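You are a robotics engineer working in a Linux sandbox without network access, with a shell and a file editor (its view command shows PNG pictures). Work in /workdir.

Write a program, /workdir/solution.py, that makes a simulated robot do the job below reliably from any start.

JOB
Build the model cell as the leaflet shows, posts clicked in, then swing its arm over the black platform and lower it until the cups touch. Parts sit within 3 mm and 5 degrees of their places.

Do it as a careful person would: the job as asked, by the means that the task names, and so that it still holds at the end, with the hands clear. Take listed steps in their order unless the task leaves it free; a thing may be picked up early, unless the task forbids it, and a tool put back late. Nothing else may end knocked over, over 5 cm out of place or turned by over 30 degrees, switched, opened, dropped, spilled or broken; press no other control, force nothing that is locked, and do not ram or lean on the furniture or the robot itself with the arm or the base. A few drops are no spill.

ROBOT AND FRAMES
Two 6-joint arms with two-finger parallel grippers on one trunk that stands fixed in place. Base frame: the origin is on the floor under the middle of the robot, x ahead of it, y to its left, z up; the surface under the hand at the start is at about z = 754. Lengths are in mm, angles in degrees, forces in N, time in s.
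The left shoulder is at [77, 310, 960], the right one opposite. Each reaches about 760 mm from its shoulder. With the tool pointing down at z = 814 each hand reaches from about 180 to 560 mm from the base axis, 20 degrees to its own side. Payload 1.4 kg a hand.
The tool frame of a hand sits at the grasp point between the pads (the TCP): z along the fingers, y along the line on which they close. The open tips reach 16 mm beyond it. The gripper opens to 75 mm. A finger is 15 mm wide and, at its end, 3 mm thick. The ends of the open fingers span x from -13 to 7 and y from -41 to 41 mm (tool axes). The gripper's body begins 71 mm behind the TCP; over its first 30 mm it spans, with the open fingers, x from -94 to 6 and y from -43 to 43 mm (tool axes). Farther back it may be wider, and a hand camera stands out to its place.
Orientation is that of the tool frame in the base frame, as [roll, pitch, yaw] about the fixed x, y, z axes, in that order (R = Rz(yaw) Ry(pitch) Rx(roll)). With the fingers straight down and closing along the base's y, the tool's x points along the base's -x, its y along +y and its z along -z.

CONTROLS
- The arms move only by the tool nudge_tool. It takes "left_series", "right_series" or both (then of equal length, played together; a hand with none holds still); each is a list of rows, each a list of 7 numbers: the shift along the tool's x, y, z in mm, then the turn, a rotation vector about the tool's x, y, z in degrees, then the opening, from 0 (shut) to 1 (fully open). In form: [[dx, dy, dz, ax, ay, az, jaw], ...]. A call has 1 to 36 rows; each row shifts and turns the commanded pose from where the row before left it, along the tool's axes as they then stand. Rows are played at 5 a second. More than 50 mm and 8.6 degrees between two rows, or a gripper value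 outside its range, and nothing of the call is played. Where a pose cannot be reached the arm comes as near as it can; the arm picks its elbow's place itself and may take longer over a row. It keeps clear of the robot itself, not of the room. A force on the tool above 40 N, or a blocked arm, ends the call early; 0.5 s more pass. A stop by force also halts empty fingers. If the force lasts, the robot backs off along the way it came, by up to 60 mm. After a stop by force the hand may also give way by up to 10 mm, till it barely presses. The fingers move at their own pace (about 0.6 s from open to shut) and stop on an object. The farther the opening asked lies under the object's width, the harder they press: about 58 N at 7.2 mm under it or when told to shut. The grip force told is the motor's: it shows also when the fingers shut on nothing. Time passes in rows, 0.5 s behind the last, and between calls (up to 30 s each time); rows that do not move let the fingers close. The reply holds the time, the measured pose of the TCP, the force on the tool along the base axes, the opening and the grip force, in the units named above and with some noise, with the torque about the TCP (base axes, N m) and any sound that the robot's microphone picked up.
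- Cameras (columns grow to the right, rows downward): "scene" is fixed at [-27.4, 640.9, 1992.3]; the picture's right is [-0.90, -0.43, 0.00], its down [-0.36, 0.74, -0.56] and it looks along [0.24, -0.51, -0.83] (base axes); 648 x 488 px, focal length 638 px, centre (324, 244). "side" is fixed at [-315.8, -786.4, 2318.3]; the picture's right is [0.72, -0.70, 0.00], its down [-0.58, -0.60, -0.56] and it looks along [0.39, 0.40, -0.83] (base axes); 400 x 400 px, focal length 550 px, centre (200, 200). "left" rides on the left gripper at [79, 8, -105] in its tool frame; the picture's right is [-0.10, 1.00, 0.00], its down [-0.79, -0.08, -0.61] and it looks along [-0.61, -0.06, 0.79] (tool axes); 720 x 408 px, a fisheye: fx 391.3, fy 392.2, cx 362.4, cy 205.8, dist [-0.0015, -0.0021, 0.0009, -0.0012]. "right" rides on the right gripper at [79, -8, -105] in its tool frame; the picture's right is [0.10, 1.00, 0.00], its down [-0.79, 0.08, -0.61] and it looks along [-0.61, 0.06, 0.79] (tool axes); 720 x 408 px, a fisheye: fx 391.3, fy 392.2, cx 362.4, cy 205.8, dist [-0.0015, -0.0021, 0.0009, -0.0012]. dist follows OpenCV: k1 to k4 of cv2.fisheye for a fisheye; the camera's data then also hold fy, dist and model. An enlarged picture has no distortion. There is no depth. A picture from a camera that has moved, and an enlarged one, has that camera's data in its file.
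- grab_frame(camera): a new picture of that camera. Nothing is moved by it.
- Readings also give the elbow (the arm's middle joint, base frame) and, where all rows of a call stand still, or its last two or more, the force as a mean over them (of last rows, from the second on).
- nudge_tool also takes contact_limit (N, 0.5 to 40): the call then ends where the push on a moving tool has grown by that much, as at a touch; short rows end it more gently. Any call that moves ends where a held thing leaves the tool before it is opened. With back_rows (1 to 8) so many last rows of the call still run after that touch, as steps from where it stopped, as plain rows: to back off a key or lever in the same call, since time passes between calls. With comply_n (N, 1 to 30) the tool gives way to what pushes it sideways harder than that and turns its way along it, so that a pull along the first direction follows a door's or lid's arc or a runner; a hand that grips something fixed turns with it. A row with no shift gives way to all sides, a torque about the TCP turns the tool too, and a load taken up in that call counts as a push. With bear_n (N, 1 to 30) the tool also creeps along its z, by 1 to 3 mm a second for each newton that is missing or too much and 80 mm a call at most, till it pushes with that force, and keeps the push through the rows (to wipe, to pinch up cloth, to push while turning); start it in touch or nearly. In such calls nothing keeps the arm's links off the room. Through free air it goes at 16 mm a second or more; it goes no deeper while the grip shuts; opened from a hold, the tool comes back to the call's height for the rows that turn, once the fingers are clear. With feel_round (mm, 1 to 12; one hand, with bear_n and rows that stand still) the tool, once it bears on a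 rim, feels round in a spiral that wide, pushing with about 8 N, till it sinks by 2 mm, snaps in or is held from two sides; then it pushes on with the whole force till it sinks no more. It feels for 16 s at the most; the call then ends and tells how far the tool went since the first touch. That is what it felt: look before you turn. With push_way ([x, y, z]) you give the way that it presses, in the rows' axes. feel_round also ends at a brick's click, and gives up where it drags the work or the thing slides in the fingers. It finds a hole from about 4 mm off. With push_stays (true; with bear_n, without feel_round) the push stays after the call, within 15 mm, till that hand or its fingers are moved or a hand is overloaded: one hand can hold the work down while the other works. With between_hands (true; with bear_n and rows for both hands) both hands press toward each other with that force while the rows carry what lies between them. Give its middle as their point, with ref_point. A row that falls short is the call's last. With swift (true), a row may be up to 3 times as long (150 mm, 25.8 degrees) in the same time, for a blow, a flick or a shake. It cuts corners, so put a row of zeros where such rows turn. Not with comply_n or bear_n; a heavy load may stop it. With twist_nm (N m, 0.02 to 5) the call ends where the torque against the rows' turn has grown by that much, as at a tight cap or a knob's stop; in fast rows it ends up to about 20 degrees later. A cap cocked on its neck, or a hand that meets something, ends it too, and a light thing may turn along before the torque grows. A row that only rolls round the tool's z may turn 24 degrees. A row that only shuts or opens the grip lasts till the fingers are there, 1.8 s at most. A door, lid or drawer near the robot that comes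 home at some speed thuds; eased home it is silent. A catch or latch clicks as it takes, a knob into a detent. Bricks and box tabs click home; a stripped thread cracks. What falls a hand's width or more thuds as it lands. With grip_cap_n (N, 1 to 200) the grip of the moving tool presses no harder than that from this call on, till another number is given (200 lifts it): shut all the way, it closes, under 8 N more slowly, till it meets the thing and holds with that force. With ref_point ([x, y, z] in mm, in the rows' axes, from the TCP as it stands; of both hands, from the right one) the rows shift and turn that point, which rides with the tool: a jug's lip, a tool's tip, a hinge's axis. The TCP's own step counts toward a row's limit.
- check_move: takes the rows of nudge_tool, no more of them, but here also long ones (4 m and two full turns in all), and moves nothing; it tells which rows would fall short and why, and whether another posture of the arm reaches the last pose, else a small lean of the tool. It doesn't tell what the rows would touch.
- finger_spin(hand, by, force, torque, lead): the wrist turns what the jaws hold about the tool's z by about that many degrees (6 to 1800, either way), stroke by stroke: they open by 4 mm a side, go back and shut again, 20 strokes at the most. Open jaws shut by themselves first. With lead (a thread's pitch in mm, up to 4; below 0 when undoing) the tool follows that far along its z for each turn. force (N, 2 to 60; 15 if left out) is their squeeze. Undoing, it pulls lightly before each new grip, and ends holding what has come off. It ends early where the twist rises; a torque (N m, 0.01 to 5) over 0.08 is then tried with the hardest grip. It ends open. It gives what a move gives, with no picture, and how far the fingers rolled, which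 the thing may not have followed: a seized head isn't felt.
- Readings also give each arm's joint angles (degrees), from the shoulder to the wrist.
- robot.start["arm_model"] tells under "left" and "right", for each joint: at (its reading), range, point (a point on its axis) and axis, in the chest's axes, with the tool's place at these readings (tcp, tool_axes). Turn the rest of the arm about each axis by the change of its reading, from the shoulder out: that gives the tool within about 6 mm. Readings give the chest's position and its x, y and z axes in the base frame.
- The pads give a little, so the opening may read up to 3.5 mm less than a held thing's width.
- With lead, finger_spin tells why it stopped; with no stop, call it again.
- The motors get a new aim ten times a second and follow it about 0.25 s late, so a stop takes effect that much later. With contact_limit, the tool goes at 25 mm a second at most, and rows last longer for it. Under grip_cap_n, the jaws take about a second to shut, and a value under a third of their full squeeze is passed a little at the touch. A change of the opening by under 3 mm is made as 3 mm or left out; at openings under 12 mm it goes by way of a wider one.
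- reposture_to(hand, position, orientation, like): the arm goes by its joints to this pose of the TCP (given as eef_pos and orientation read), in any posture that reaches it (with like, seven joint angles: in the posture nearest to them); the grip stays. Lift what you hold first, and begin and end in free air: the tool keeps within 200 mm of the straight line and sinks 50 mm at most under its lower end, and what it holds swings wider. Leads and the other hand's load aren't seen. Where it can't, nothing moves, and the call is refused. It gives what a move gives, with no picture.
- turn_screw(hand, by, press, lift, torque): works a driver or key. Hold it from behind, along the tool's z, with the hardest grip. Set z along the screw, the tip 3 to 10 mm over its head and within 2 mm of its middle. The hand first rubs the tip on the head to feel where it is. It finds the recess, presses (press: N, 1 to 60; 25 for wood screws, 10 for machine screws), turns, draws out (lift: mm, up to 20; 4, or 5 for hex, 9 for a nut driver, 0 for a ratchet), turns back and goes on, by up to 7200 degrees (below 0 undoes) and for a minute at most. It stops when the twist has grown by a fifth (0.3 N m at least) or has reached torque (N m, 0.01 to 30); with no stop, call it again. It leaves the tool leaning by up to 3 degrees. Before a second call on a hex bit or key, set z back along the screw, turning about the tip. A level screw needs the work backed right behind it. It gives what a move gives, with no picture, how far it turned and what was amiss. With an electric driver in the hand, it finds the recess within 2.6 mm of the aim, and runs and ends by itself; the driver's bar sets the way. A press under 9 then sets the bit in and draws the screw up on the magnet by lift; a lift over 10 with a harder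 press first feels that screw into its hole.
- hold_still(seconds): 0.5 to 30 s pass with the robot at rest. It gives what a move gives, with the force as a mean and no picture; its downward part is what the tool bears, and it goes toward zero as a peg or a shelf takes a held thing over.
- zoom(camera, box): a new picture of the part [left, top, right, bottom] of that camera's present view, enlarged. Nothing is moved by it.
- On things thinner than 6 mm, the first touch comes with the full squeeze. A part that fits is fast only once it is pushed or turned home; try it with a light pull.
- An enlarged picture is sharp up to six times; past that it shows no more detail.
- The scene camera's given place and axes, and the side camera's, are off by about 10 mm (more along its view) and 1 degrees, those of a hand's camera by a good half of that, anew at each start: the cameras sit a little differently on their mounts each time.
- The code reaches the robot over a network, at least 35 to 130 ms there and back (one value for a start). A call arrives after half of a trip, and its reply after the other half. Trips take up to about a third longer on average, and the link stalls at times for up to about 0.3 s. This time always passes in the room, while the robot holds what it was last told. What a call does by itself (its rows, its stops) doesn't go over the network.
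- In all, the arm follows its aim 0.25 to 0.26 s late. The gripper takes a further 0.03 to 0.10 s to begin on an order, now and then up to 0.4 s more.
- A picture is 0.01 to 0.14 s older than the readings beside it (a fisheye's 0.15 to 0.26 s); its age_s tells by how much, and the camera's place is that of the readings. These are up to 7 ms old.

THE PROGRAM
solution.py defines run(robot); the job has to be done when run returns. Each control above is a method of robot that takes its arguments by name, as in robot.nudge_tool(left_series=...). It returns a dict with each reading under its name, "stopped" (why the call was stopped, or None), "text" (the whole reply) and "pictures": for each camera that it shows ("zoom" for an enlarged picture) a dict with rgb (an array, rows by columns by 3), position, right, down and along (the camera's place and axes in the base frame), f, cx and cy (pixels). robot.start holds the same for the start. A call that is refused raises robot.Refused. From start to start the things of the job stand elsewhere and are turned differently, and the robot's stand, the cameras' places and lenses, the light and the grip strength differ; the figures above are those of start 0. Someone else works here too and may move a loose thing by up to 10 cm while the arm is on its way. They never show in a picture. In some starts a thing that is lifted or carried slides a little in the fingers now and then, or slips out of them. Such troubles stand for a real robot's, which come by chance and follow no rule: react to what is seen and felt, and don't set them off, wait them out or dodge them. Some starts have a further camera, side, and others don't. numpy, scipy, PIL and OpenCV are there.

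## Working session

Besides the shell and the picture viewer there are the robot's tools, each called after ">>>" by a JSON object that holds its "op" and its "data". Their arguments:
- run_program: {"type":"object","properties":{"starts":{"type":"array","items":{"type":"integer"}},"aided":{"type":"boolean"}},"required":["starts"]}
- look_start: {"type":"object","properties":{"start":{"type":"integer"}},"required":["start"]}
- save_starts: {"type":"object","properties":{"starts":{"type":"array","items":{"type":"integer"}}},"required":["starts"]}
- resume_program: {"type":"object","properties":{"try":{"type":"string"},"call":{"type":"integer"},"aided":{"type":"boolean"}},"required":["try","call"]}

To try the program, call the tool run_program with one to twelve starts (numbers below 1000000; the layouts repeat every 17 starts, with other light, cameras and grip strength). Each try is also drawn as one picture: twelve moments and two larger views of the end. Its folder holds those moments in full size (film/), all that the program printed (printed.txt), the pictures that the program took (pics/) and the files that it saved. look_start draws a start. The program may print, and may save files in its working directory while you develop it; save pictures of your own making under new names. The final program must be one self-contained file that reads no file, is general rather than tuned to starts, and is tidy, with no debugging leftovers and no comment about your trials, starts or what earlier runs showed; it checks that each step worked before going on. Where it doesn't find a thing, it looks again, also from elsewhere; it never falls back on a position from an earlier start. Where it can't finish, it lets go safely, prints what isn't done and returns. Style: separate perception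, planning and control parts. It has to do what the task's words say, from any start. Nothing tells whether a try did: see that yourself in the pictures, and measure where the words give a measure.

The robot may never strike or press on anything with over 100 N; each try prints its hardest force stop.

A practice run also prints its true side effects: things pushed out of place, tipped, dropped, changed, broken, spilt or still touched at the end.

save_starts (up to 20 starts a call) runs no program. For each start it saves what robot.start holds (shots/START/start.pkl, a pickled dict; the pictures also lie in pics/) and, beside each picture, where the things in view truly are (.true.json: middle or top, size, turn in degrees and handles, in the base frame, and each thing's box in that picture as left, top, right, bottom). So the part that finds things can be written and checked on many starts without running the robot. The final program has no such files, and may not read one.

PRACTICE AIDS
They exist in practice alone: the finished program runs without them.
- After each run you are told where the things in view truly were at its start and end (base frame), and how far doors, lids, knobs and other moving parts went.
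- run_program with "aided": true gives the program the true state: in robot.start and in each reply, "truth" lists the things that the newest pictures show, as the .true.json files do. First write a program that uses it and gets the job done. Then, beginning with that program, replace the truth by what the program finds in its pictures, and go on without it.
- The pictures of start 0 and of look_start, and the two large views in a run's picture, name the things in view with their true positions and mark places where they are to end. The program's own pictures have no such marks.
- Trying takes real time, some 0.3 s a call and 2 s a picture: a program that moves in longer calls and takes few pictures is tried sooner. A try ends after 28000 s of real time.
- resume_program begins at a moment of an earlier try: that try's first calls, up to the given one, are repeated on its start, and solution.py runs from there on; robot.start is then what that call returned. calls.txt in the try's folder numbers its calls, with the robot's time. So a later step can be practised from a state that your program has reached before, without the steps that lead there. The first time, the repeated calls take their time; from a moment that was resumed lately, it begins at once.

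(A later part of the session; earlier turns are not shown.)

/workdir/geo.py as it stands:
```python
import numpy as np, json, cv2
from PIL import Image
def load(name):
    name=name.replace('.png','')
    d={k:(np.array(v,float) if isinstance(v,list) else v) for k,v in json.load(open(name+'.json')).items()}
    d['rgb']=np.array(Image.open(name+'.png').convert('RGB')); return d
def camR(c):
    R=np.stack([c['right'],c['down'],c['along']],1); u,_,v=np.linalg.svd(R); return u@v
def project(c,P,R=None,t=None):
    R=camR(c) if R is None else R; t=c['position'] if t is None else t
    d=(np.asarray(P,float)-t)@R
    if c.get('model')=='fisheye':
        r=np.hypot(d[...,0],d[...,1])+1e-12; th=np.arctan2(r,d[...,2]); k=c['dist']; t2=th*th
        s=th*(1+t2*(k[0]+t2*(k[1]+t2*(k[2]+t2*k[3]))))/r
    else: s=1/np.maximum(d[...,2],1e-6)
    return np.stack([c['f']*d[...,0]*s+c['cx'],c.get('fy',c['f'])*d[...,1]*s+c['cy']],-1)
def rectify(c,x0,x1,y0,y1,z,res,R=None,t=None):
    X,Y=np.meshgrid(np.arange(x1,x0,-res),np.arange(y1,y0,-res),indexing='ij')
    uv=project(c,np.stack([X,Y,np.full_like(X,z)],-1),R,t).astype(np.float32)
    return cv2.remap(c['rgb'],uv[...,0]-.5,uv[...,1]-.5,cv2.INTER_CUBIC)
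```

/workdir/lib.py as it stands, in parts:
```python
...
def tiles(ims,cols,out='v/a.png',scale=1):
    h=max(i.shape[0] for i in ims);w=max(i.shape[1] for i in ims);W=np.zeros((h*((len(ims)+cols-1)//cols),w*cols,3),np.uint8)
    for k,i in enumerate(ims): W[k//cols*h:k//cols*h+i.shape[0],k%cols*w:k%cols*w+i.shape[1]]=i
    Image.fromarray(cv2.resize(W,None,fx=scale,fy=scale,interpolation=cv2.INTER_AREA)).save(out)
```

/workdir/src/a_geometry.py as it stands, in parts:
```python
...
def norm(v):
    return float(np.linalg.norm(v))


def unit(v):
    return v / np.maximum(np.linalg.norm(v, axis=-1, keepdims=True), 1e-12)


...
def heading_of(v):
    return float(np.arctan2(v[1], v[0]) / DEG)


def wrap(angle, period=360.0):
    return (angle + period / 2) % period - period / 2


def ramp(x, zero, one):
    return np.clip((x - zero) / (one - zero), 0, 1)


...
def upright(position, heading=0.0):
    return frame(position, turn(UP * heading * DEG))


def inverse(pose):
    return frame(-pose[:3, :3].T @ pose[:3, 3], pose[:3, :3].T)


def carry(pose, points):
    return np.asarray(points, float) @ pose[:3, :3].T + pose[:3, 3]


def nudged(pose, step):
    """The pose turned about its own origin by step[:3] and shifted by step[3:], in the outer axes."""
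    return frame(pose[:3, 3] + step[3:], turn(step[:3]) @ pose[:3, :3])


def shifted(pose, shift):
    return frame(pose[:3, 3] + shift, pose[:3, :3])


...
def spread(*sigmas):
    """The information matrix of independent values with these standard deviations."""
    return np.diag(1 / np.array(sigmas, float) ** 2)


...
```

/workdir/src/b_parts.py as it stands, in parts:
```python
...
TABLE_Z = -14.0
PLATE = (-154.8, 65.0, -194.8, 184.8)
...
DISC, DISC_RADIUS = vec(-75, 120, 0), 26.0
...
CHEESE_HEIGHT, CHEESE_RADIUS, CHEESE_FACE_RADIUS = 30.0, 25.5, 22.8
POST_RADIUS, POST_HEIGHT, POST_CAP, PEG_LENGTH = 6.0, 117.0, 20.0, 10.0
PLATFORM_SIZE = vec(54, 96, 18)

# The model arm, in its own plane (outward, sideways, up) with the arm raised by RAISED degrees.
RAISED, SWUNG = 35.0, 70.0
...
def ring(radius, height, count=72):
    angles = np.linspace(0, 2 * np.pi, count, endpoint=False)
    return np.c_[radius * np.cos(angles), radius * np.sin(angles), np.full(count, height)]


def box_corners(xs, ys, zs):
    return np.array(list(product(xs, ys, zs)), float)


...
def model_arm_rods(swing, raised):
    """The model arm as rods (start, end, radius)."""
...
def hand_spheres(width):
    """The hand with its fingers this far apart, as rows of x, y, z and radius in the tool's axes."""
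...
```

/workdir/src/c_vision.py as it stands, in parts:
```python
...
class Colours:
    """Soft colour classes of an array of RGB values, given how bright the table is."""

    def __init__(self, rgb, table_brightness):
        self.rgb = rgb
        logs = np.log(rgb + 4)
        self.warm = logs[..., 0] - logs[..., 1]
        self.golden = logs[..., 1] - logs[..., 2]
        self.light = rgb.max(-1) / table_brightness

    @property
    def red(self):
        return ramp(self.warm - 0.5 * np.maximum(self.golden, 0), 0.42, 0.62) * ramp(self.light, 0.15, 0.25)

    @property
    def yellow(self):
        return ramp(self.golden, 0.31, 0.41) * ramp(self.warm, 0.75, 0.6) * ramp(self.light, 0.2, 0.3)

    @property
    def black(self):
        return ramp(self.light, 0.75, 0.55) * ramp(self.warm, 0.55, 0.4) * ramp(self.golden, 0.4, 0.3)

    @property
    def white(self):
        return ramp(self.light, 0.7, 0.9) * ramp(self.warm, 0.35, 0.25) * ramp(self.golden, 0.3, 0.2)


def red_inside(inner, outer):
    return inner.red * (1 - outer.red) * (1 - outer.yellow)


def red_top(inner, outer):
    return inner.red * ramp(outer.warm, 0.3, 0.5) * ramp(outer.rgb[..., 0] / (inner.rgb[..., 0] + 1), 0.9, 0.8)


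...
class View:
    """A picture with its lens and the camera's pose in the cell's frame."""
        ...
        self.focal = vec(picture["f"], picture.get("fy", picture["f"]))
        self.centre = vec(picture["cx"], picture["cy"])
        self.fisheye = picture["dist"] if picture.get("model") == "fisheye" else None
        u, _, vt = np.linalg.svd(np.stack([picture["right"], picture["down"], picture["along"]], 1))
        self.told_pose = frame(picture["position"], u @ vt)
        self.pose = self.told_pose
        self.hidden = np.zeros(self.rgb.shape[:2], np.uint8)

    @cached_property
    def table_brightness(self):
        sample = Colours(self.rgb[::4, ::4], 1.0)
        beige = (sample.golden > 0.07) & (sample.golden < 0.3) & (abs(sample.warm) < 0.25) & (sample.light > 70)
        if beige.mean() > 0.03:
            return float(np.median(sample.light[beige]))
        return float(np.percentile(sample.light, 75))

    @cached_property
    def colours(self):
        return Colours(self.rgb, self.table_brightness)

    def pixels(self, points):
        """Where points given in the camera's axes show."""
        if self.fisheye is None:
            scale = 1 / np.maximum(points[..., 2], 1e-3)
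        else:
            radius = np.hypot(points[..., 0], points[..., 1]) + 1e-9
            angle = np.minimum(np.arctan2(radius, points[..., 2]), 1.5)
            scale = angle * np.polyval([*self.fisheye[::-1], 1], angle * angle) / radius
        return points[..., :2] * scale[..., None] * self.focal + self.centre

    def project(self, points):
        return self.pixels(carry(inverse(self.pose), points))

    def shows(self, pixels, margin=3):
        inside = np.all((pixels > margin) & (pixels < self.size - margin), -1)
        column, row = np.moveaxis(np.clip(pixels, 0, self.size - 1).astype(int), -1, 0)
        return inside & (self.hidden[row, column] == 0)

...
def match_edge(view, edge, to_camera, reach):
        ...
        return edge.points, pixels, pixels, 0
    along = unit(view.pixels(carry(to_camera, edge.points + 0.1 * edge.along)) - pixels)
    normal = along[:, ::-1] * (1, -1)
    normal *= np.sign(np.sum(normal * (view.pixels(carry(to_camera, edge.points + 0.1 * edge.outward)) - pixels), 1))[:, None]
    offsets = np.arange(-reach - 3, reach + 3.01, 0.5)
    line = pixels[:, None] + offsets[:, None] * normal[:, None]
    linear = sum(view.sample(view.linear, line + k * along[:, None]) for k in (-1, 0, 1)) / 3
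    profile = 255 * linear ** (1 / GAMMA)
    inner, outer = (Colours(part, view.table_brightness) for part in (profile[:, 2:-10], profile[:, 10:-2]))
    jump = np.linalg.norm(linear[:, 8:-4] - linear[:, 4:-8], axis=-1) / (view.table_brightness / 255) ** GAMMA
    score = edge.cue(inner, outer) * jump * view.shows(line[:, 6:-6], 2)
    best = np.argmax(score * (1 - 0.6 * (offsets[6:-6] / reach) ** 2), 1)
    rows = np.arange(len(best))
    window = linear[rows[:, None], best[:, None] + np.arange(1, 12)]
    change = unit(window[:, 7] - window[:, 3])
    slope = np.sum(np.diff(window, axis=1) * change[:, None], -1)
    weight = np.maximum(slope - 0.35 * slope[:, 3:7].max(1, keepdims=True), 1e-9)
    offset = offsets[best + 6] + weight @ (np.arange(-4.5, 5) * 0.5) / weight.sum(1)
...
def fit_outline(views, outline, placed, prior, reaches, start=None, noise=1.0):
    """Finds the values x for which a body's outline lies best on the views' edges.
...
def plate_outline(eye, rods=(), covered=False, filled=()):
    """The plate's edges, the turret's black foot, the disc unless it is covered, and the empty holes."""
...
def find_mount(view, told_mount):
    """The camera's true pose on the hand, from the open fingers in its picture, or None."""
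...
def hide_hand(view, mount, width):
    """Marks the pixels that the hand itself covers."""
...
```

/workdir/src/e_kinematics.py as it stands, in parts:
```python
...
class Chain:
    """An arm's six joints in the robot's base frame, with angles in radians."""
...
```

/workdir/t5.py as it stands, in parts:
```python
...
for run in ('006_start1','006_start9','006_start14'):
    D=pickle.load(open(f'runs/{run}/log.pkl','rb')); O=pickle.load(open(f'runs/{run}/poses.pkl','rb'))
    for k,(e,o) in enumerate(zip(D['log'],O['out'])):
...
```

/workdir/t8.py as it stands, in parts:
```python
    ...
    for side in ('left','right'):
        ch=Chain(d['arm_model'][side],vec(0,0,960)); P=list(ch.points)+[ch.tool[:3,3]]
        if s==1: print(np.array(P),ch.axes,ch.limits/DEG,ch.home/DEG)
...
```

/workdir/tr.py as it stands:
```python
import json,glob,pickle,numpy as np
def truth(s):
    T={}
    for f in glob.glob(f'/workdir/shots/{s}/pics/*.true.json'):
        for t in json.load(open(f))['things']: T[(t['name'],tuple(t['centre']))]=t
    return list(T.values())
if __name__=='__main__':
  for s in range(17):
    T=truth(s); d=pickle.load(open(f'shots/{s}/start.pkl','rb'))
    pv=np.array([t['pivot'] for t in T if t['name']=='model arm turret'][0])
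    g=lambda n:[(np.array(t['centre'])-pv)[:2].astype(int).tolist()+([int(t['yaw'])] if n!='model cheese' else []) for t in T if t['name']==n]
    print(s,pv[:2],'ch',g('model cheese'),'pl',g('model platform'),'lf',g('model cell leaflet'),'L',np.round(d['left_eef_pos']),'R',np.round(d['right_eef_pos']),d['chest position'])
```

View /workdir/v/a.png

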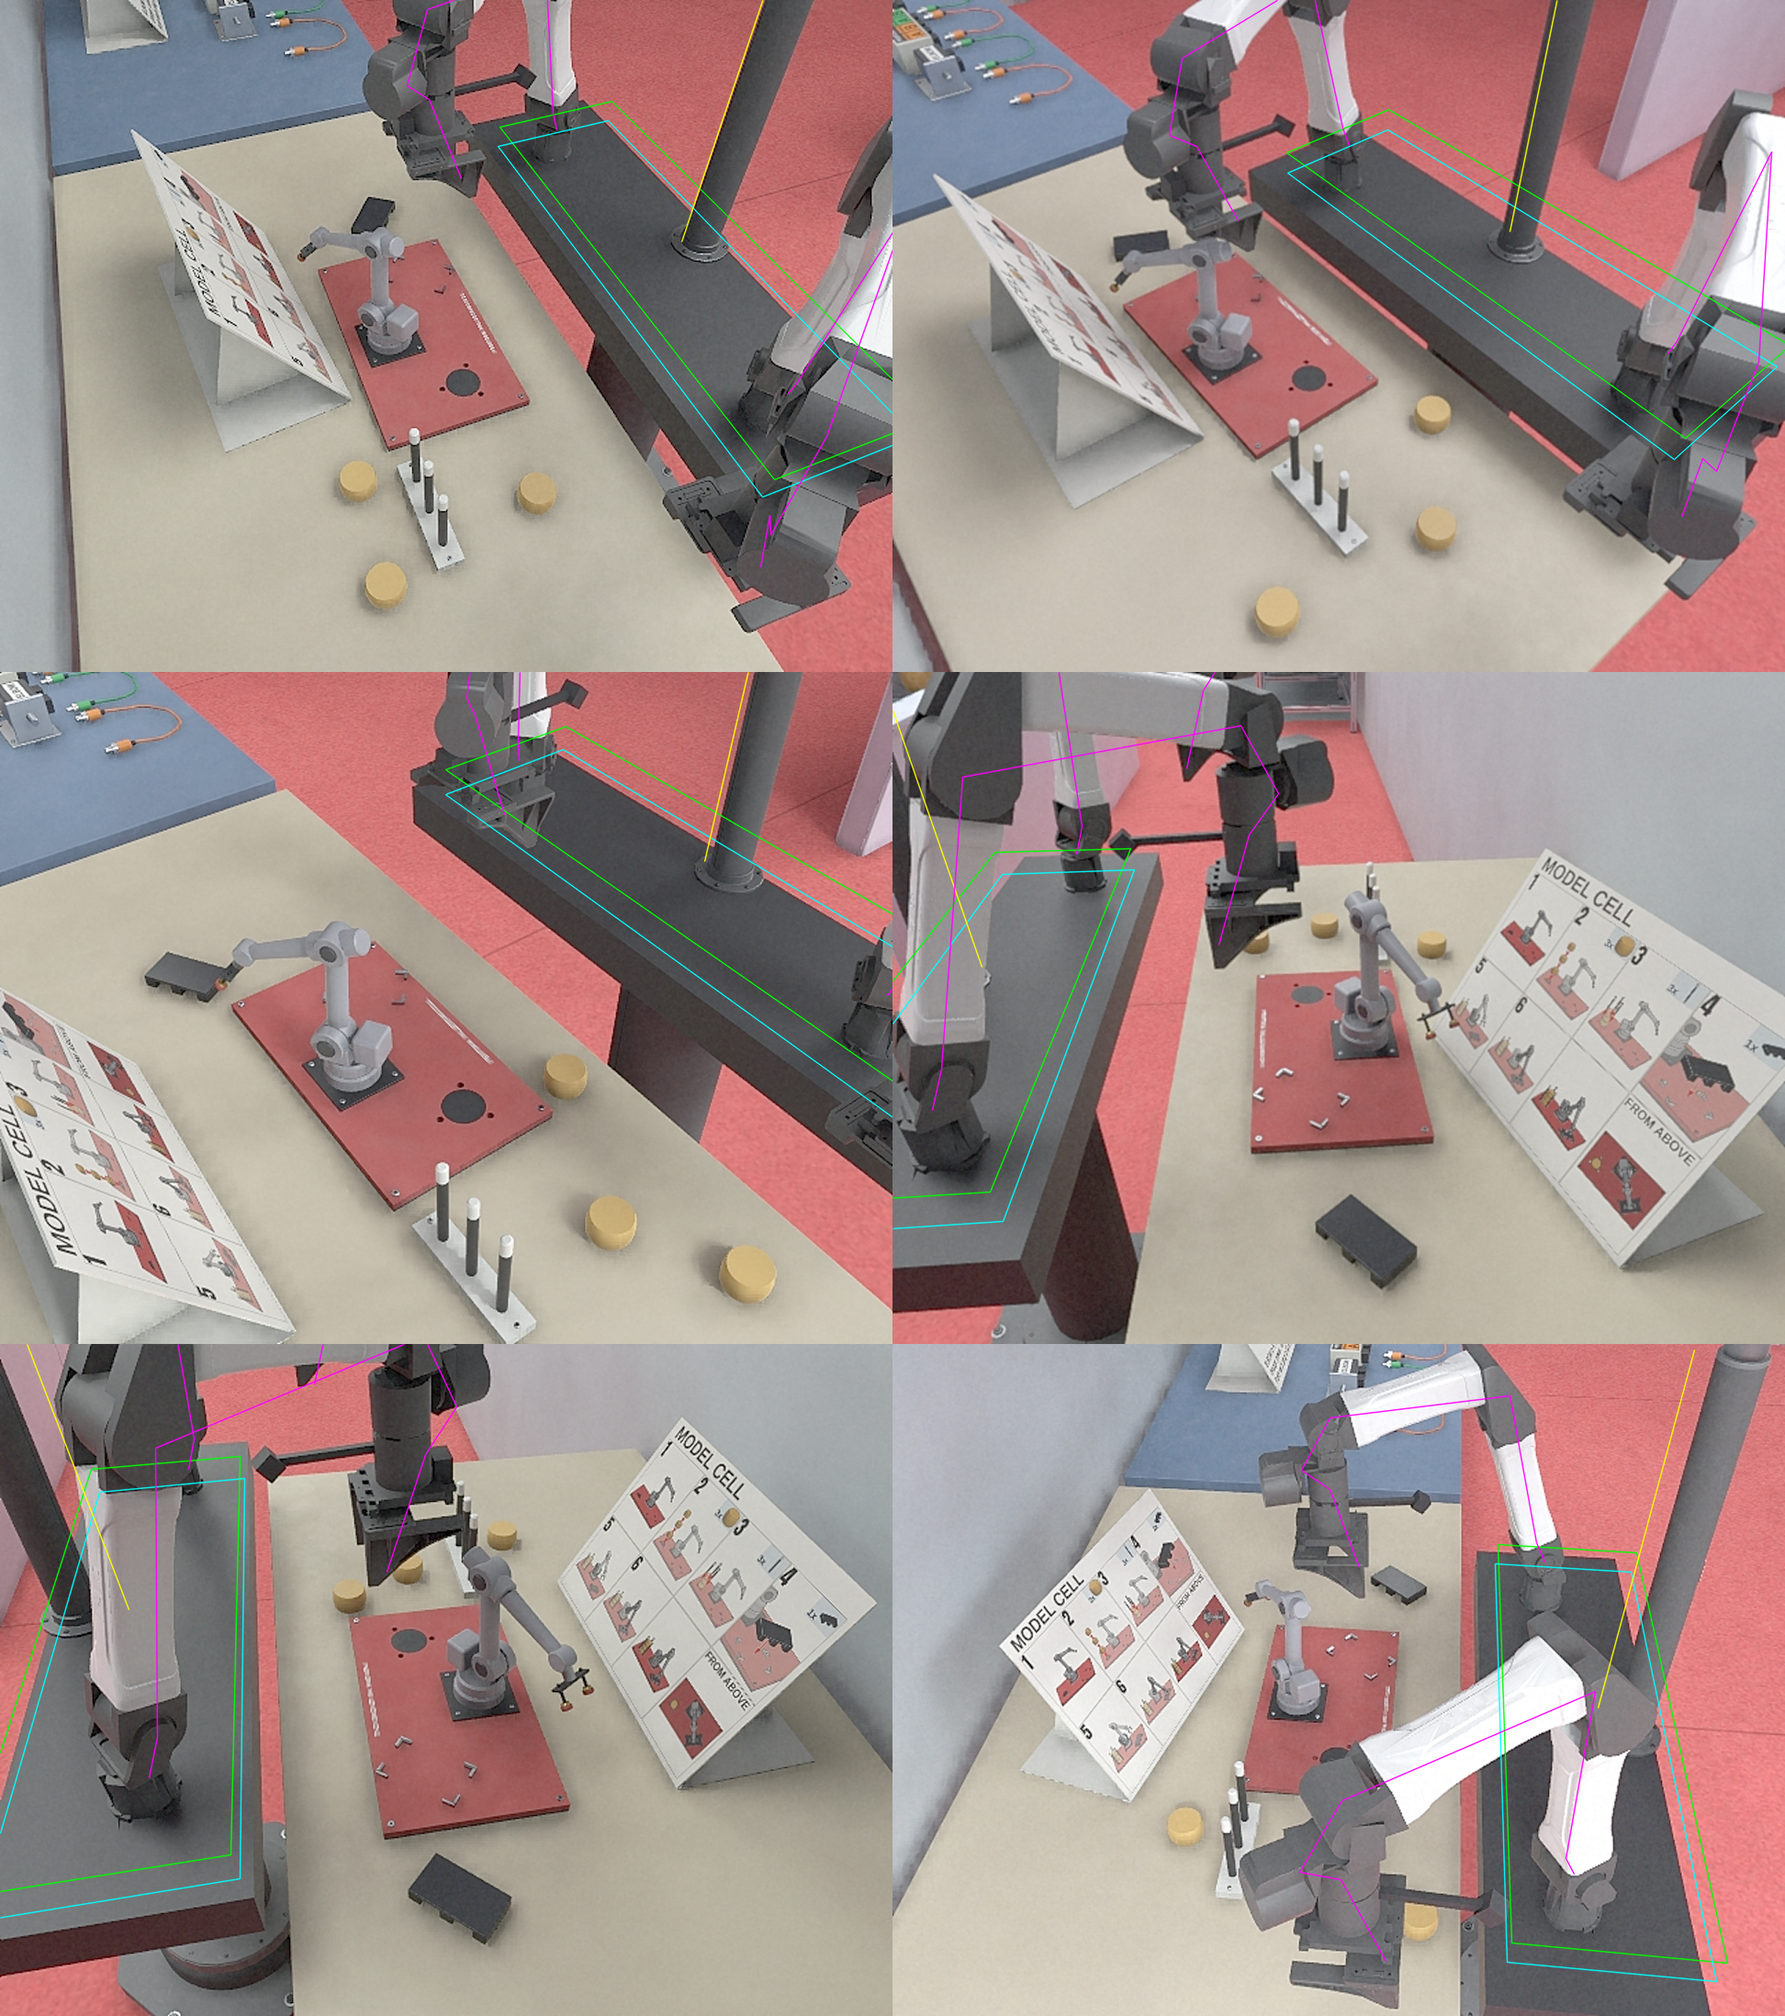

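```bash
cd /workdir && cat > t9.py <<'EOF'
from lib import *
from scipy.optimize import least_squares
from tr import truth
V={s:View(pickle.load(open(f'shots/{s}/start.pkl','rb'))['pictures']['scene']) for s in (4,7,8,9,2,1)}
for obs in ({4:(260.4,127.5),7:(300.2,85.3),8:(112.8,420.5),9:(187.7,394.2),2:(424.5,150.7)},{4:(263.3,148.3),7:(300.2,108.9),8:(106.4,459.2),9:(191.3,425.7)},{1:(508,178),4:(453,179),7:(529,147),9:(48,203)}):
    r=least_squares(lambda p:np.concatenate([V[s].project(p[None])[0]-u for s,u in obs.items()]),[150,-400,880]); print(r.x,abs(r.fun).max())
for s in range(17):
    d=pickle.load(open(f'shots/{s}/start.pkl','rb')); out=[]
    for c in ('scene','side','left','right'):
        v=View(d['pictures'][c]); C=Colours(v.rgb[::2,::2],1.)
        b=(C.golden > 0.07) & (C.golden < 0.3) & (abs(C.warm) < 0.25) & (C.light > 70)
        y=v.colours.yellow>.9; y=cv2.erode(y.astype(np.uint8),np.ones((5,5),np.uint8))>0
        out.append('%s tb %.2f w %5.2f g %.2f l %3d ch g %.2f'%(c,b.mean(),np.median(C.warm[b]),np.median(C.golden[b]),np.median(C.light[b]),np.median(v.colours.golden[y]) if y.any() else 0))
    print(s,' | '.join(out))
EOF
python3 t9.py
```

```text
[ 165.05 -406.39  855.26] 14.430843026807423
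[ 153.81 -417.41  792.84] 9.984695282600711
[-59.76  -3.26 859.77] 15.188036569749158
0 scene tb 0.21 w  0.05 g 0.12 l 140 ch g 0.52 | side tb 0.26 w  0.07 g 0.13 l 141 ch g 0.50 | left tb 0.32 w  0.07 g 0.15 l 137 ch g 0.57 | right tb 0.37 w  0.04 g 0.11 l 127 ch g 0.51
1 scene tb 0.37 w  0.04 g 0.15 l 150 ch g 0.55 | side tb 0.24 w  0.06 g 0.15 l 128 ch g 0.60 | left tb 0.42 w  0.02 g 0.13 l 145 ch g 0.56 | right tb 0.37 w  0.04 g 0.13 l 163 ch g 0.54
2 scene tb 0.24 w  0.05 g 0.13 l 175 ch g 0.56 | side tb 0.35 w  0.06 g 0.13 l 151 ch g 0.57 | left tb 0.41 w  0.06 g 0.13 l 166 ch g 0.56 | right tb 0.36 w  0.05 g 0.10 l 124 ch g 0.53
3 scene tb 0.19 w  0.05 g 0.14 l 152 ch g 0.55 | side tb 0.27 w  0.04 g 0.14 l 162 ch g 0.54 | left tb 0.34 w -0.03 g 0.11 l 139 ch g 0.54 | right tb 0.35 w  0.03 g 0.16 l 142 ch g 0.57
4 scene tb 0.34 w  0.06 g 0.11 l 160 ch g 0.47 | side tb 0.23 w  0.08 g 0.14 l 143 ch g 0.53 | left tb 0.37 w  0.07 g 0.14 l 148 ch g 0.56 | right tb 0.28 w  0.09 g 0.15 l 126 ch g 0.60
5 scene tb 0.38 w  0.06 g 0.19 l 151 ch g 0.61 | side tb 0.38 w  0.07 g 0.18 l 166 ch g 0.52 | left tb 0.44 w  0.09 g 0.21 l 167 ch g 0.63 | right tb 0.50 w  0.11 g 0.21 l 163 ch g 0.59
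6 scene tb 0.27 w -0.06 g 0.08 l 151 ch g 0.49 | side tb 0.28 w  0.01 g 0.10 l 129 ch g 0.00 | left tb 0.42 w -0.01 g 0.09 l 147 ch g 0.51 | right tb 0.46 w  0.03 g 0.09 l 163 ch g 0.49
7 scene tb 0.33 w  0.05 g 0.15 l 160 ch g 0.58 | side tb 0.32 w  0.07 g 0.15 l 130 ch g 0.62 | left tb 0.41 w  0.07 g 0.17 l 137 ch g 0.61 | right tb 0.46 w  0.09 g 0.17 l 156 ch g 0.52
8 scene tb 0.24 w  0.05 g 0.15 l 150 ch g 0.58 | side tb 0.40 w  0.09 g 0.16 l 151 ch g 0.59 | left tb 0.36 w  0.09 g 0.17 l 178 ch g 0.60 | right tb 0.44 w  0.09 g 0.17 l 143 ch g 0.58
9 scene tb 0.32 w  0.05 g 0.16 l 139 ch g 0.60 | side tb 0.30 w  0.07 g 0.18 l 126 ch g 0.61 | left tb 0.44 w  0.06 g 0.19 l 155 ch g 0.62 | right tb 0.40 w  0.10 g 0.19 l 145 ch g 0.59
10 scene tb 0.39 w  0.18 g 0.22 l 180 ch g 0.58 | side tb 0.31 w  0.09 g 0.15 l 179 ch g 0.57 | left tb 0.43 w  0.07 g 0.13 l 147 ch g 0.55 | right tb 0.43 w  0.11 g 0.18 l 169 ch g 0.59
11 scene tb 0.31 w  0.02 g 0.08 l 139 ch g 0.49 | side tb 0.26 w  0.08 g 0.14 l 140 ch g 0.57 | left tb 0.36 w  0.09 g 0.12 l 150 ch g 0.55 | right tb 0.48 w  0.05 g 0.12 l 144 ch g 0.51
12 scene tb 0.35 w  0.08 g 0.16 l 152 ch g 0.54 | side tb 0.22 w  0.04 g 0.14 l 141 ch g 0.55 | left tb 0.39 w  0.07 g 0.15 l 150 ch g 0.58 | right tb 0.37 w  0.02 g 0.12 l 157 ch g 0.54
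13 scene tb 0.34 w  0.07 g 0.14 l 160 ch g 0.54 | side tb 0.21 w  0.07 g 0.14 l 144 ch g 0.00 | left tb 0.36 w  0.07 g 0.14 l 147 ch g 0.56 | right tb 0.36 w  0.08 g 0.15 l 141 ch g 0.56
14 scene tb 0.41 w  0.03 g 0.14 l 136 ch g 0.44 | side tb 0.26 w  0.03 g 0.12 l 123 ch g 0.56 | left tb 0.41 w  0.04 g 0.14 l 138 ch g 0.55 | right tb 0.44 w  0.05 g 0.16 l 137 ch g 0.51
15 scene tb 0.26 w  0.06 g 0.15 l 144 ch g 0.60 | side tb 0.41 w  0.03 g 0.14 l 137 ch g 0.56 | left tb 0.37 w  0.04 g 0.15 l 148 ch g 0.57 | right tb 0.37 w  0.05 g 0.14 l 133 ch g 0.57
16 scene tb 0.16 w  0.05 g 0.12 l 140 ch g 0.57 | side tb 0.31 w  0.03 g 0.09 l 157 ch g 0.46 | left tb 0.40 w  0.06 g 0.13 l 151 ch g 0.57 | right tb 0.36 w -0.00 g 0.10 l 141 ch g 0.49
```

```bash
cd /workdir && python3 - <<'EOF'
import re
p='src/c_vision.py'; s=open(p).read()
s=s.replace('''    """Soft colour classes of an array of RGB values, given how bright the table is."""

    def __init__(self, rgb, table_brightness):
        self.rgb = rgb
        logs = np.log(rgb + 4)
        self.warm = logs[..., 0] - logs[..., 1]
        self.golden = logs[..., 1] - logs[..., 2]
        self.light = rgb.max(-1) / table_brightness
''','''    """Soft colour classes of an array of RGB values, judged against the table's colour in the same picture."""

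    def __init__(self, rgb, table):
        self.rgb = rgb
        logs = np.log((rgb + 4) / (table + 4))
        self.warm = logs[..., 0] - logs[..., 1]
        self.golden = logs[..., 1] - logs[..., 2]
        self.light = rgb.max(-1) / table.max()
''')
a=s.index('    @property\n    def red('); b=s.index('def red_inside')
s=s[:a]+'''    @cached_property
    def red(self):
        return ramp(self.warm - 0.5 * np.maximum(self.golden + 0.14, 0), 0.37, 0.57) * ramp(self.light, 0.15, 0.25)

    @cached_property
    def yellow(self):
        return ramp(self.golden, 0.15, 0.25) * ramp(self.warm, 0.7, 0.55) * ramp(self.light, 0.2, 0.3)

    @cached_property
    def black(self):
        return ramp(self.light, 0.75, 0.55) * ramp(self.warm, 0.5, 0.35) * ramp(self.golden, 0.25, 0.15)

    @cached_property
    def white(self):
        return ramp(self.light, 0.6, 0.8) * ramp(abs(self.warm), 0.25, 0.15) * ramp(self.golden, -0.035, -0.065)

    @cached_property
    def bare(self):
        return ramp(self.light, 0.45, 0.6) * ramp(abs(self.warm), 0.25, 0.15) * ramp(abs(self.golden - 0.05), 0.115, 0.085)


'''+s[b:]
a=s.index('    @cached_property\n    def table_brightness'); b=s.index('    def pixels(')
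s=s[:a]+'''    @cached_property
    def table(self):
        """The table's colour."""
        sample = Colours(self.rgb[::4, ::4], np.full(3, 255.0))
        beige = (sample.golden > 0.05) & (sample.golden < 0.32) & (abs(sample.warm) < 0.25) & (sample.light > 0.3)
        return np.median(sample.rgb[beige], 0) if beige.mean() > 0.03 else vec(150, 142, 123)

    @cached_property
    def colours(self):
        return Colours(self.rgb, self.table)

'''+s[b:]
s=s.replace('Colours(part, view.table_brightness)','Colours(part, view.table)').replace('(view.table_brightness / 255)','(view.table.max() / 255)')
s=s.replace('ramp(outer.warm, 0.3, 0.5)','ramp(outer.warm, 0.25, 0.45)')
open(p,'w').write(s)
EOF
cat > src/d_finding.py <<'EOF'
# ---------------------------------------------------------------------------------------------
# Perception: finding the things
# ---------------------------------------------------------------------------------------------

class Floor:
    """A grid of places on the table, on which pictures vote for where an upright thing stands."""

    def __init__(self, middle, half_x, half_y, step=4.0):
        self.step = step
        xs, ys = (np.arange(-half, half + 1, step) for half in (half_x, half_y))
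        self.places = np.stack(np.meshgrid(xs + middle[0], ys + middle[1], [0.0], indexing="ij"), -1)[:, :, 0]
        self.slices = {}

    def share(self, view, colour, points, heading=0.0):
        """For each place, what share of these level points of a thing there shows in this colour."""
        key = (id(view), colour, points[0, 2])
        if key not in self.slices:
            pixels = view.project(self.places + points[0, 2] * UP)
            self.slices[key] = view.sample(getattr(view.colours, colour).astype(np.float32), pixels) * view.shows(pixels)
        cells = np.round(carry(upright((0, 0, 0), heading), points)[:, :2] / self.step).astype(int)
        reach = np.abs(cells).max()
        kernel = np.zeros((2 * reach + 1, 2 * reach + 1), np.float32)
        np.add.at(kernel, tuple((cells + reach).T), 1 / len(cells))
        return cv2.filter2D(self.slices[key], -1, kernel, borderType=cv2.BORDER_CONSTANT)

    def best(self, votes, least, apart=50, headings=(0,), count=1):
        """The poses with the most votes, best first; votes(heading) gives them for each place."""
        scores = np.stack([votes(heading) for heading in headings])
        poses = []
        while len(poses) < count and scores.max() > least:
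            k, row, column = np.unravel_index(scores.argmax(), scores.shape)
            poses.append(upright(self.places[row, column], headings[k]))
            scores[:, np.linalg.norm(self.places - self.places[row, column], axis=-1) < apart] = -np.inf
        return poses


def patch(xs, ys, height, spacing=4.0):
    """Level points that fill a rectangle."""
    return box_corners(*(np.arange(low, high + 0.1, spacing) for low, high in (xs, ys)), [height])


def border(xs, ys, height):
    """Level points round a rectangle."""
    points = patch(xs, ys, height)
    return points[np.any((points == points.min(0)) | (points == points.max(0)), 1, where=[True, True, False])]


def spot_plate(views, floor, headings):
    """Roughly where the red plate lies, with its black foot and disc."""
    x0, x1, y0, y1 = PLATE
    red = border((x0 + 12, x1 - 12), (y0 + 12, y1 - 12), 0)
    around = border((x0 - 24, x1 + 24), (y0 - 24, y1 + 24), 0)
    marks = np.vstack([DISC + ring(14, 0, 24), patch((-32, 32), (-32, 32), 0, 16)])

    def votes(heading):
        return sum(floor.share(view, "red", red, heading)
                   * (floor.share(view, "bare", around, heading) + 0.5 - 0.5 * floor.share(view, "red", marks, heading))
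                   for view in views)

    return floor.best(votes, 0.1, headings=headings)


def spot_cheeses(views, floor, count):
    """Places where a cheese may lie."""
    height = TABLE_Z + CHEESE_HEIGHT / 2
    inside, around = np.vstack([ring(r, height, r) for r in (8, 16, 22)]), ring(44, height)
    votes = sum(floor.share(view, "yellow", inside) * (floor.share(view, "bare", around) + 0.2)
                - 0.7 * floor.share(view, "bare", inside) for view in views)
    return [shifted(pose, height * UP) for pose in floor.best(lambda _: votes, 0.3, 45, count=count)]


def spot_platforms(views, floor, count):
    """Poses in which the platform may lie."""
    top = TABLE_Z + PLATFORM_SIZE[2]
    inside, around = patch((-24, 24), (-44, 44), top), border((-40, 40), (-60, 60), top - 5)

    def votes(heading):
        return sum((floor.share(view, "black", inside, heading) * floor.share(view, "bare", around, heading)) ** 2
                   - 0.5 * floor.share(view, "bare", inside, heading) for view in views)

    return [shifted(pose, (top - PLATFORM_SIZE[2] / 2) * UP)
            for pose in floor.best(votes, 0.25, 70, np.arange(0, 180, 10), count)]


def spot_posts(views, floor, count):
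    """Places of upright posts: black rods under white caps."""
    def votes_of(view):
        heights = np.arange(15, POST_HEIGHT - POST_CAP, 15)
        rod = np.mean([floor.share(view, "black", ring(2, z, 8)) - floor.share(view, "black", ring(16, z, 16))
                       for z in heights], 0)
        cap = floor.share(view, "white", ring(2, POST_HEIGHT - POST_CAP / 2, 8))
        return np.maximum(rod, 0) * (0.3 + cap)

    votes = sum(cv2.dilate(votes_of(view), np.ones((3, 3))) + votes_of(view) for view in views)
    return floor.best(lambda _: votes, 0.5, 25, count=count)


def spot_leaflet(views, floor):
    """The middle of the leaflet's lower edge, with x pointing the way that it leans."""
    half = LEAFLET_HALF
    face = [patch((x, x), (-half + 10, half - 10), z) for x, _, z in np.linspace(*LEAFLET_SLOPE, 30)[[1, 10, 19, 28]]]
    ends = [[box_corners([row[0, 0]], (-half - 12, half + 12), [row[0, 2]])][0] for row in face]
    before = patch((-20, -8), (-half, half), TABLE_Z)

    def votes(heading):
        return sum(np.mean([floor.share(view, "white", row, heading) - floor.share(view, "bare", row, heading)
                            - 0.3 * floor.share(view, "white", end, heading) for row, end in zip(face, ends)], 0)
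                   + 0.5 * (floor.share(view, "bare", before, heading) - floor.share(view, "white", before, heading))
                   for view in views)

    return floor.best(votes, 0.3, headings=np.arange(-40, 41, 4))
EOF
python3 - <<'EOF'
p='/workdir/src/b_parts.py'; s=open(p).read()
s=s.replace('''PLATFORM_SIZE = vec(54, 96, 18)
''','''PLATFORM_SIZE = vec(54, 96, 18)
LEAFLET_HALF, LEAFLET_SLOPE = 210.0, (vec(0, 0, TABLE_Z), vec(134, 0, 251))
''')
open(p,'w').write(s)
EOF
cat > t10.py <<'EOF'
from lib import *
from tr import truth
import time,sys
rods=model_arm_rods(70,35); keep={}
for s in map(int,sys.argv[1:]):
    d=pickle.load(open(f'shots/{s}/start.pkl','rb')); T=truth(s); t0=time.time()
    pv=np.array([t['pivot'] for t in T if t['name']=='model arm turret'][0])
    V={c:View(p) for c,p in d['pictures'].items()}
    for side in ('left','right'):
        ch=Chain(d['arm_model'][side],vec(0,0,960)); m0=inverse(ch.tool)@V[side].told_pose; m=find_mount(V[side],m0); hide_hand(V[side],m,75)
        V[side].pose=ch.tool@m
    for v in V.values(): v.pose=shifted(v.pose,-754*UP)
    P=spot_plate(list(V.values()),Floor((450,0),450,650,8),np.arange(0,360,6))[0]
    out='%d plate %s h%d t%.1f'%(s,(P[:2,3]-pv[:2]).round(),heading_of(P[:,0]),time.time()-t0); good=[]
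    for c,v in V.items():
        v.pose=inverse(P)@v.pose; fixed=c in('scene','side')
        Q=spot_plate([v],Floor((0,0),330,380),np.arange(-12,13,3))
        if not Q: out+=' %s none'%c; continue
        g=inverse(Q[0])@v.pose
        sg=(1.5*DEG,)*3+(25,)*3 if fixed else (5*DEG,)*3+(25,)*3
        f=fit_outline([v],lambda eye:plate_outline(eye,rods),lambda x,v:inverse(nudged(g,x)),spread(*sg),(8,5,3,3) if fixed else (30,20,12,6,3,3))
        v.pose=nudged(g,f.x); B=v.told_pose@inverse(v.pose)
        out+=' | %s %s sh %.2f n %d'%(c,(B[:3,3]-pv).round(),f.share,f.count)
        if f.share>.4 and f.count>60: good.append(v)
    print(out,'t%.1f'%(time.time()-t0)); keep[s]={c:v for c,v in V.items() if v in good}
    F=Floor((0,0),420,680)
    def rep(name,found):
        tr=np.array([np.array(t['centre'])-pv for t in T if t['name']==name])
        return [(int(np.linalg.norm(tr[:,:2]-p[:2,3],axis=1).min()) if len(tr) else p[:2,3].tolist()) for p in found]
    pl=spot_platforms(good,F,2); lf=spot_leaflet(good,F)
    print('    cheese',rep('model cheese',spot_cheeses(good,F,5)),'posts',rep('magazine post',spot_posts(good,F,4)),'plat',rep('model platform',pl),[round(wrap(heading_of(p[:,0])-t['yaw'],180)) for p in pl[:1] for t in T if t['name']=='model platform'],
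      'leaf',[(carry(p,(96.5,0,0))[:2].round().tolist(),round(heading_of(p[:,0]))) for p in lf],[((np.array(t['centre'])-pv)[:2].tolist(),t['yaw']+90) for t in T if 'leaflet' in t['name']],'t%.1f'%(time.time()-t0))
pickle.dump({s:{c:v.pose for c,v in k.items()} for s,k in keep.items()},open('poses.pkl','wb'))
EOF
python3 t10.py $(seq 0 16)
```

```text
0 plate [29. 13.] h0 t2.0 | scene [37. 22.  2.] sh 0.86 n 353 | right [-9. -1.  9.] sh 1.00 n 241 | left [-30. -12. -17.] sh 0.97 n 150 | side [17.  4. -8.] sh 0.55 n 231 t2.6
    cheese [2, 2, 1] posts [1, 1, 5, 25] plat [2, 232] [-2] leaf [([316.0, -95.0], -4)] [([312.0, -100.0], -3.0)] t8.1
1 plate [ 3. -7.] h0 t1.5 | scene [ -5. -14.   3.] sh 0.96 n 292 | right [0. 4. 1.] sh 1.00 n 251 | left [ -3.  -5. -12.] sh 0.97 n 263 | side [6. 8. 1.] sh 0.93 n 376 t2.2
    cheese [2, 2, 2] posts [3, 5, 5, 21] plat [1] [-3] leaf [([208.0, -113.0], 4)] [([204.0, -116.0], 6.0)] t8.0
2 plate [19.  3.] h0 t1.6 | scene [ -6.   3. -14.] sh 0.65 n 202 | right [13.  5.  1.] sh 1.00 n 251 | left [17.  4. -5.] sh 0.82 n 219 | side [ 5. -9.  2.] sh 0.83 n 336 t2.2
    cheese [2, 5, 2] posts [1, 5, 5, 23] plat [8] [1] leaf [([266.0, -0.0], -12)] [([264.0, -3.0], -13.0)] t8.3
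3 plate [-13. -11.] h6 t1.6 | scene [-32. -36. -10.] sh 0.87 n 355 | right [-5. -7. -7.] sh 1.00 n 244 | left [12.  6. -5.] sh 0.95 n 245 | side [  5.  13. -18.] sh 0.52 n 216 t2.2
    cheese [1, 1, 2] posts [1, 1, 1, 25] plat [3] [1] leaf [([220.0, 3.0], -8)] [([222.0, 1.0], -8.0)] t8.4
4 plate [-3.  5.] h0 t1.7 | scene [  8. -11. -12.] sh 0.94 n 388 | right [-6. -8.  3.] sh 1.00 n 226 | left [-17.   6.   9.] sh 1.00 n 78 | side [-14.  15.   5.] sh 0.62 n 260 t2.3
    cheese [6, 1, 3] posts [8, 5, 5, 20] plat [1, 849] [5] leaf [([192.0, -103.0], -4)] [([187.0, -104.0], -2.0)] t8.1
5 plate [3. 9.] h0 t1.6 | scene [ 8. -2. -9.] sh 0.90 n 357 | right [-5. 14.  8.] sh 1.00 n 338 | left [-30.   3.   1.] sh 0.97 n 271 | side [ 2.  2. -1.] sh 0.86 n 277 t2.2
    cheese [1, 2, 1] posts [5, 5, 1, 402] plat [4] [4] leaf [([263.0, -105.0], -20)] [] t8.0
6 plate [19. 15.] h0 t1.8 | scene [ 19.  -7. -19.] sh 0.95 n 299 | right [ 7. 11. -1.] sh 1.00 n 328 | left [ 39.  33. -11.] sh 0.95 n 354 | side [7. 2. 9.] sh 0.86 n 348 t2.5
    cheese [3, 5, 1] posts [3, 3, 3, 23] plat [2] [1] leaf [([324.0, 25.0], 8)] [] t8.5
7 plate [9. 9.] h0 t1.8 | scene [-6.  5. -5.] sh 0.95 n 389 | right [-10.  -2.   3.] sh 1.00 n 275 | left [10. 12.  3.] sh 0.92 n 263 | side [-3. -0.  5.] sh 0.94 n 382 t2.5
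    cheese [1, 1, 2] posts [1, 5, 3, 25] plat [3] [-2] leaf [([308.0, 24.0], 0)] [] t9.2
8 plate [9. 7.] h0 t1.9 | scene [ 3. -3. 10.] sh 0.95 n 351 | right [-5. 11. 13.] sh 1.00 n 335 | left [41. 27. -2.] sh 0.97 n 315 | side [ 3. 13.  6.] sh 0.93 n 367 t2.7
    cheese [5, 0, 3] posts [5, 5, 5, 25] plat [1] [0] leaf [([253.0, -149.0], 16)] [([250.0, -152.0], 16.0)] t8.6
9 plate [-13.  -5.] h0 t1.7 | scene [-22.  27.   9.] sh 0.97 n 296 | right [ -9. -15.  -4.] sh 1.00 n 237 | left [-27.  -8.   6.] sh 0.89 n 182 | side [ -0. -13.  -2.] sh 0.86 n 356 t2.3
    cheese [4, 1, 4] posts [5, 5, 5, 330] plat [1] [4] leaf [([288.0, 23.0], 4)] [([288.0, 25.0], 3.0)] t8.3
10 plate [-5. -5.] h0 t1.6 | scene [ 14. -13.   6.] sh 0.94 n 277 | right [ -9. -13.  -7.] sh 1.00 n 241 | left [-7.  8. 17.] sh 0.94 n 223 | side [-17.   8.   6.] sh 0.90 n 262 t2.2
    cheese [1, 4, 1] posts [1, 1, 1, 449] plat [2, 162] [-5] leaf [([317.0, 51.0], 16)] [] t8.4
11 plate [ 9. -1.] h0 t2.1 | scene [13. 11.  4.] sh 0.97 n 363 | right [ 11. -16.  -9.] sh 1.00 n 310 | left [25. 23.  1.] sh 0.92 n 280 | side [ 0. -3.  1.] sh 0.79 n 327 t2.9
    cheese [1, 0, 5] posts [5, 5, 5, 382] plat [4] [-4] leaf [([220.0, -73.0], -8)] [] t8.4
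12 plate [-27.  17.] h0 t1.9 | scene [-39.  16.  -4.] sh 0.94 n 383 | right [-2. 17. 10.] sh 1.00 n 250 | left [ 31.  16. -17.] sh 0.98 n 258 | side [ 9. -5. -3.] sh 0.43 n 181 t2.4
    cheese [2, 1, 5] posts [5, 5, 5, 24] plat [5] [0] leaf [([298.0, -20.0], 12)] [([296.0, -15.0], 11.0)] t7.9
13 plate [21.  5.] h0 t1.5 | scene [  6.  -8. -10.] sh 0.97 n 410 | right [11.  1. -7.] sh 1.00 n 236 | left [ 22. -32.   0.] sh 1.00 n 67 | side [11.  3. 13.] sh 0.81 n 332 t2.0
    cheese [5, 2, 9] posts [11, 5, 11, 17] plat [1] [5] leaf [([253.0, -97.0], 16)] [([251.0, -99.0], 14.0)] t7.2
14 plate [ 3. -3.] h0 t1.4 | scene [-8.  2.  2.] sh 0.98 n 389 | right [ 12. -13.   3.] sh 1.00 n 347 | left [  6.  43. -17.] sh 0.99 n 360 | side [ 5.  4. -2.] sh 0.93 n 277 t2.0
    cheese [1, 2, 2] posts [1, 1, 1, 388] plat [0] [-3] leaf [([246.0, 40.0], 12)] [] t7.4
15 plate [11. -3.] h0 t1.4 | scene [ 5.  3. -6.] sh 0.96 n 394 | right [10. 13.  4.] sh 1.00 n 284 | left [-27.   4. -34.] sh 0.94 n 219 | side [11.  2.  6.] sh 0.92 n 396 t2.0
    cheese [3, 0, 2] posts [3, 5, 3, 27] plat [2, 274] [-3] leaf [([260.0, 72.0], 0)] [([257.0, 73.0], 0.0)] t7.3
16 plate [-5.  5.] h0 t1.4 | scene [-6.  5. -7.] sh 0.84 n 347 | right [-16.   1.  -8.] sh 1.00 n 353 | left [-19.  12.   1.] sh 0.94 n 184 | side [6. 6. 8.] sh 0.92 n 340 t2.0
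    cheese [1, 4, 2] posts [1, 1, 3, 25] plat [3] [5] leaf [([222.0, -44.0], -12)] [([215.0, -44.0], -12.0)] t7.5
```

```bash
cd /workdir && cat > t9.py <<'EOF'
from lib import *
from scipy.optimize import least_squares
from tr import truth
V={s:View(pickle.load(open(f'shots/{s}/start.pkl','rb'))['pictures']['scene']) for s in (4,7,8,9,2,1)}
PP=pickle.load(open('poses.pkl','rb'))
for s,v in V.items(): v.pose=shifted(PP[s]['scene'],np.array([t['pivot'] for t in truth(s) if t['name']=='model arm turret'][0]))
for obs in ({4:(260.4,127.5),7:(300.2,85.3),8:(112.8,420.5),9:(187.7,394.2),2:(424.5,150.7)},{4:(263.3,148.3),7:(300.2,108.9),8:(106.4,459.2),9:(191.3,425.7)},{1:(508,178),4:(453,179),7:(529,147),9:(48,203)}):
    r=least_squares(lambda p:np.concatenate([V[s].project(p[None])[0]-u for s,u in obs.items()]),[150,-400,880]); print(r.x,abs(r.fun).max())
ims=[]
for s in (1,7,8,9):
    d=pickle.load(open(f'shots/{s}/start.pkl','rb')); v=V[s]
    im=cv2.resize(d['pictures']['scene']['rgb'],None,fx=1.4,fy=1.4,interpolation=cv2.INTER_CUBIC)
    im=np.clip(255*(im/255)**.6,0,255).astype(np.uint8)
    def ball(p,r,c):
        l=carry(inverse(v.pose),p); cv2.circle(im,tuple((v.pixels(l)*1.4).astype(int).tolist()),int(1.4*r*v.focal[0]/l[2]),c,1,cv2.LINE_AA)
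    for side in ('left','right'):
        ch=Chain(d['arm_model'][side],vec(0,0,960)); P=ch.points
        for sp in hand_spheres(75): ball(carry(ch.tool,sp[:3]),sp[3],(0,255,0))
        out=ch.axes[4]*np.sign(ch.axes[4]@(P[3]-P[2]))
        ball(P[3],42,(255,255,0)); ball(P[4]+out*15,45,(255,255,0)); ball(P[2],60,(255,255,0))
        up=np.cross(unit(P[3]-P[2]),ch.axes[2]); up*=np.sign(up[2])
        for k in (.2,.4,.6,.8): ball(P[2]+(P[3]-P[2])*k+up*55*(1-k),42,(0,255,255))
        for k in (-.25,0,.25,.5,.75): ball(P[1]+(P[2]-P[1])*k,50,(255,0,255))
    ims.append(im)
tiles(ims,2)
EOF
python3 t9.py
```

```text
[ 172.7  -421.16  855.22] 8.836986493370247
[ 161.56 -431.02  791.74] 2.458534041761709
[-60.15  -7.37 848.76] 2.5651471089623215
```

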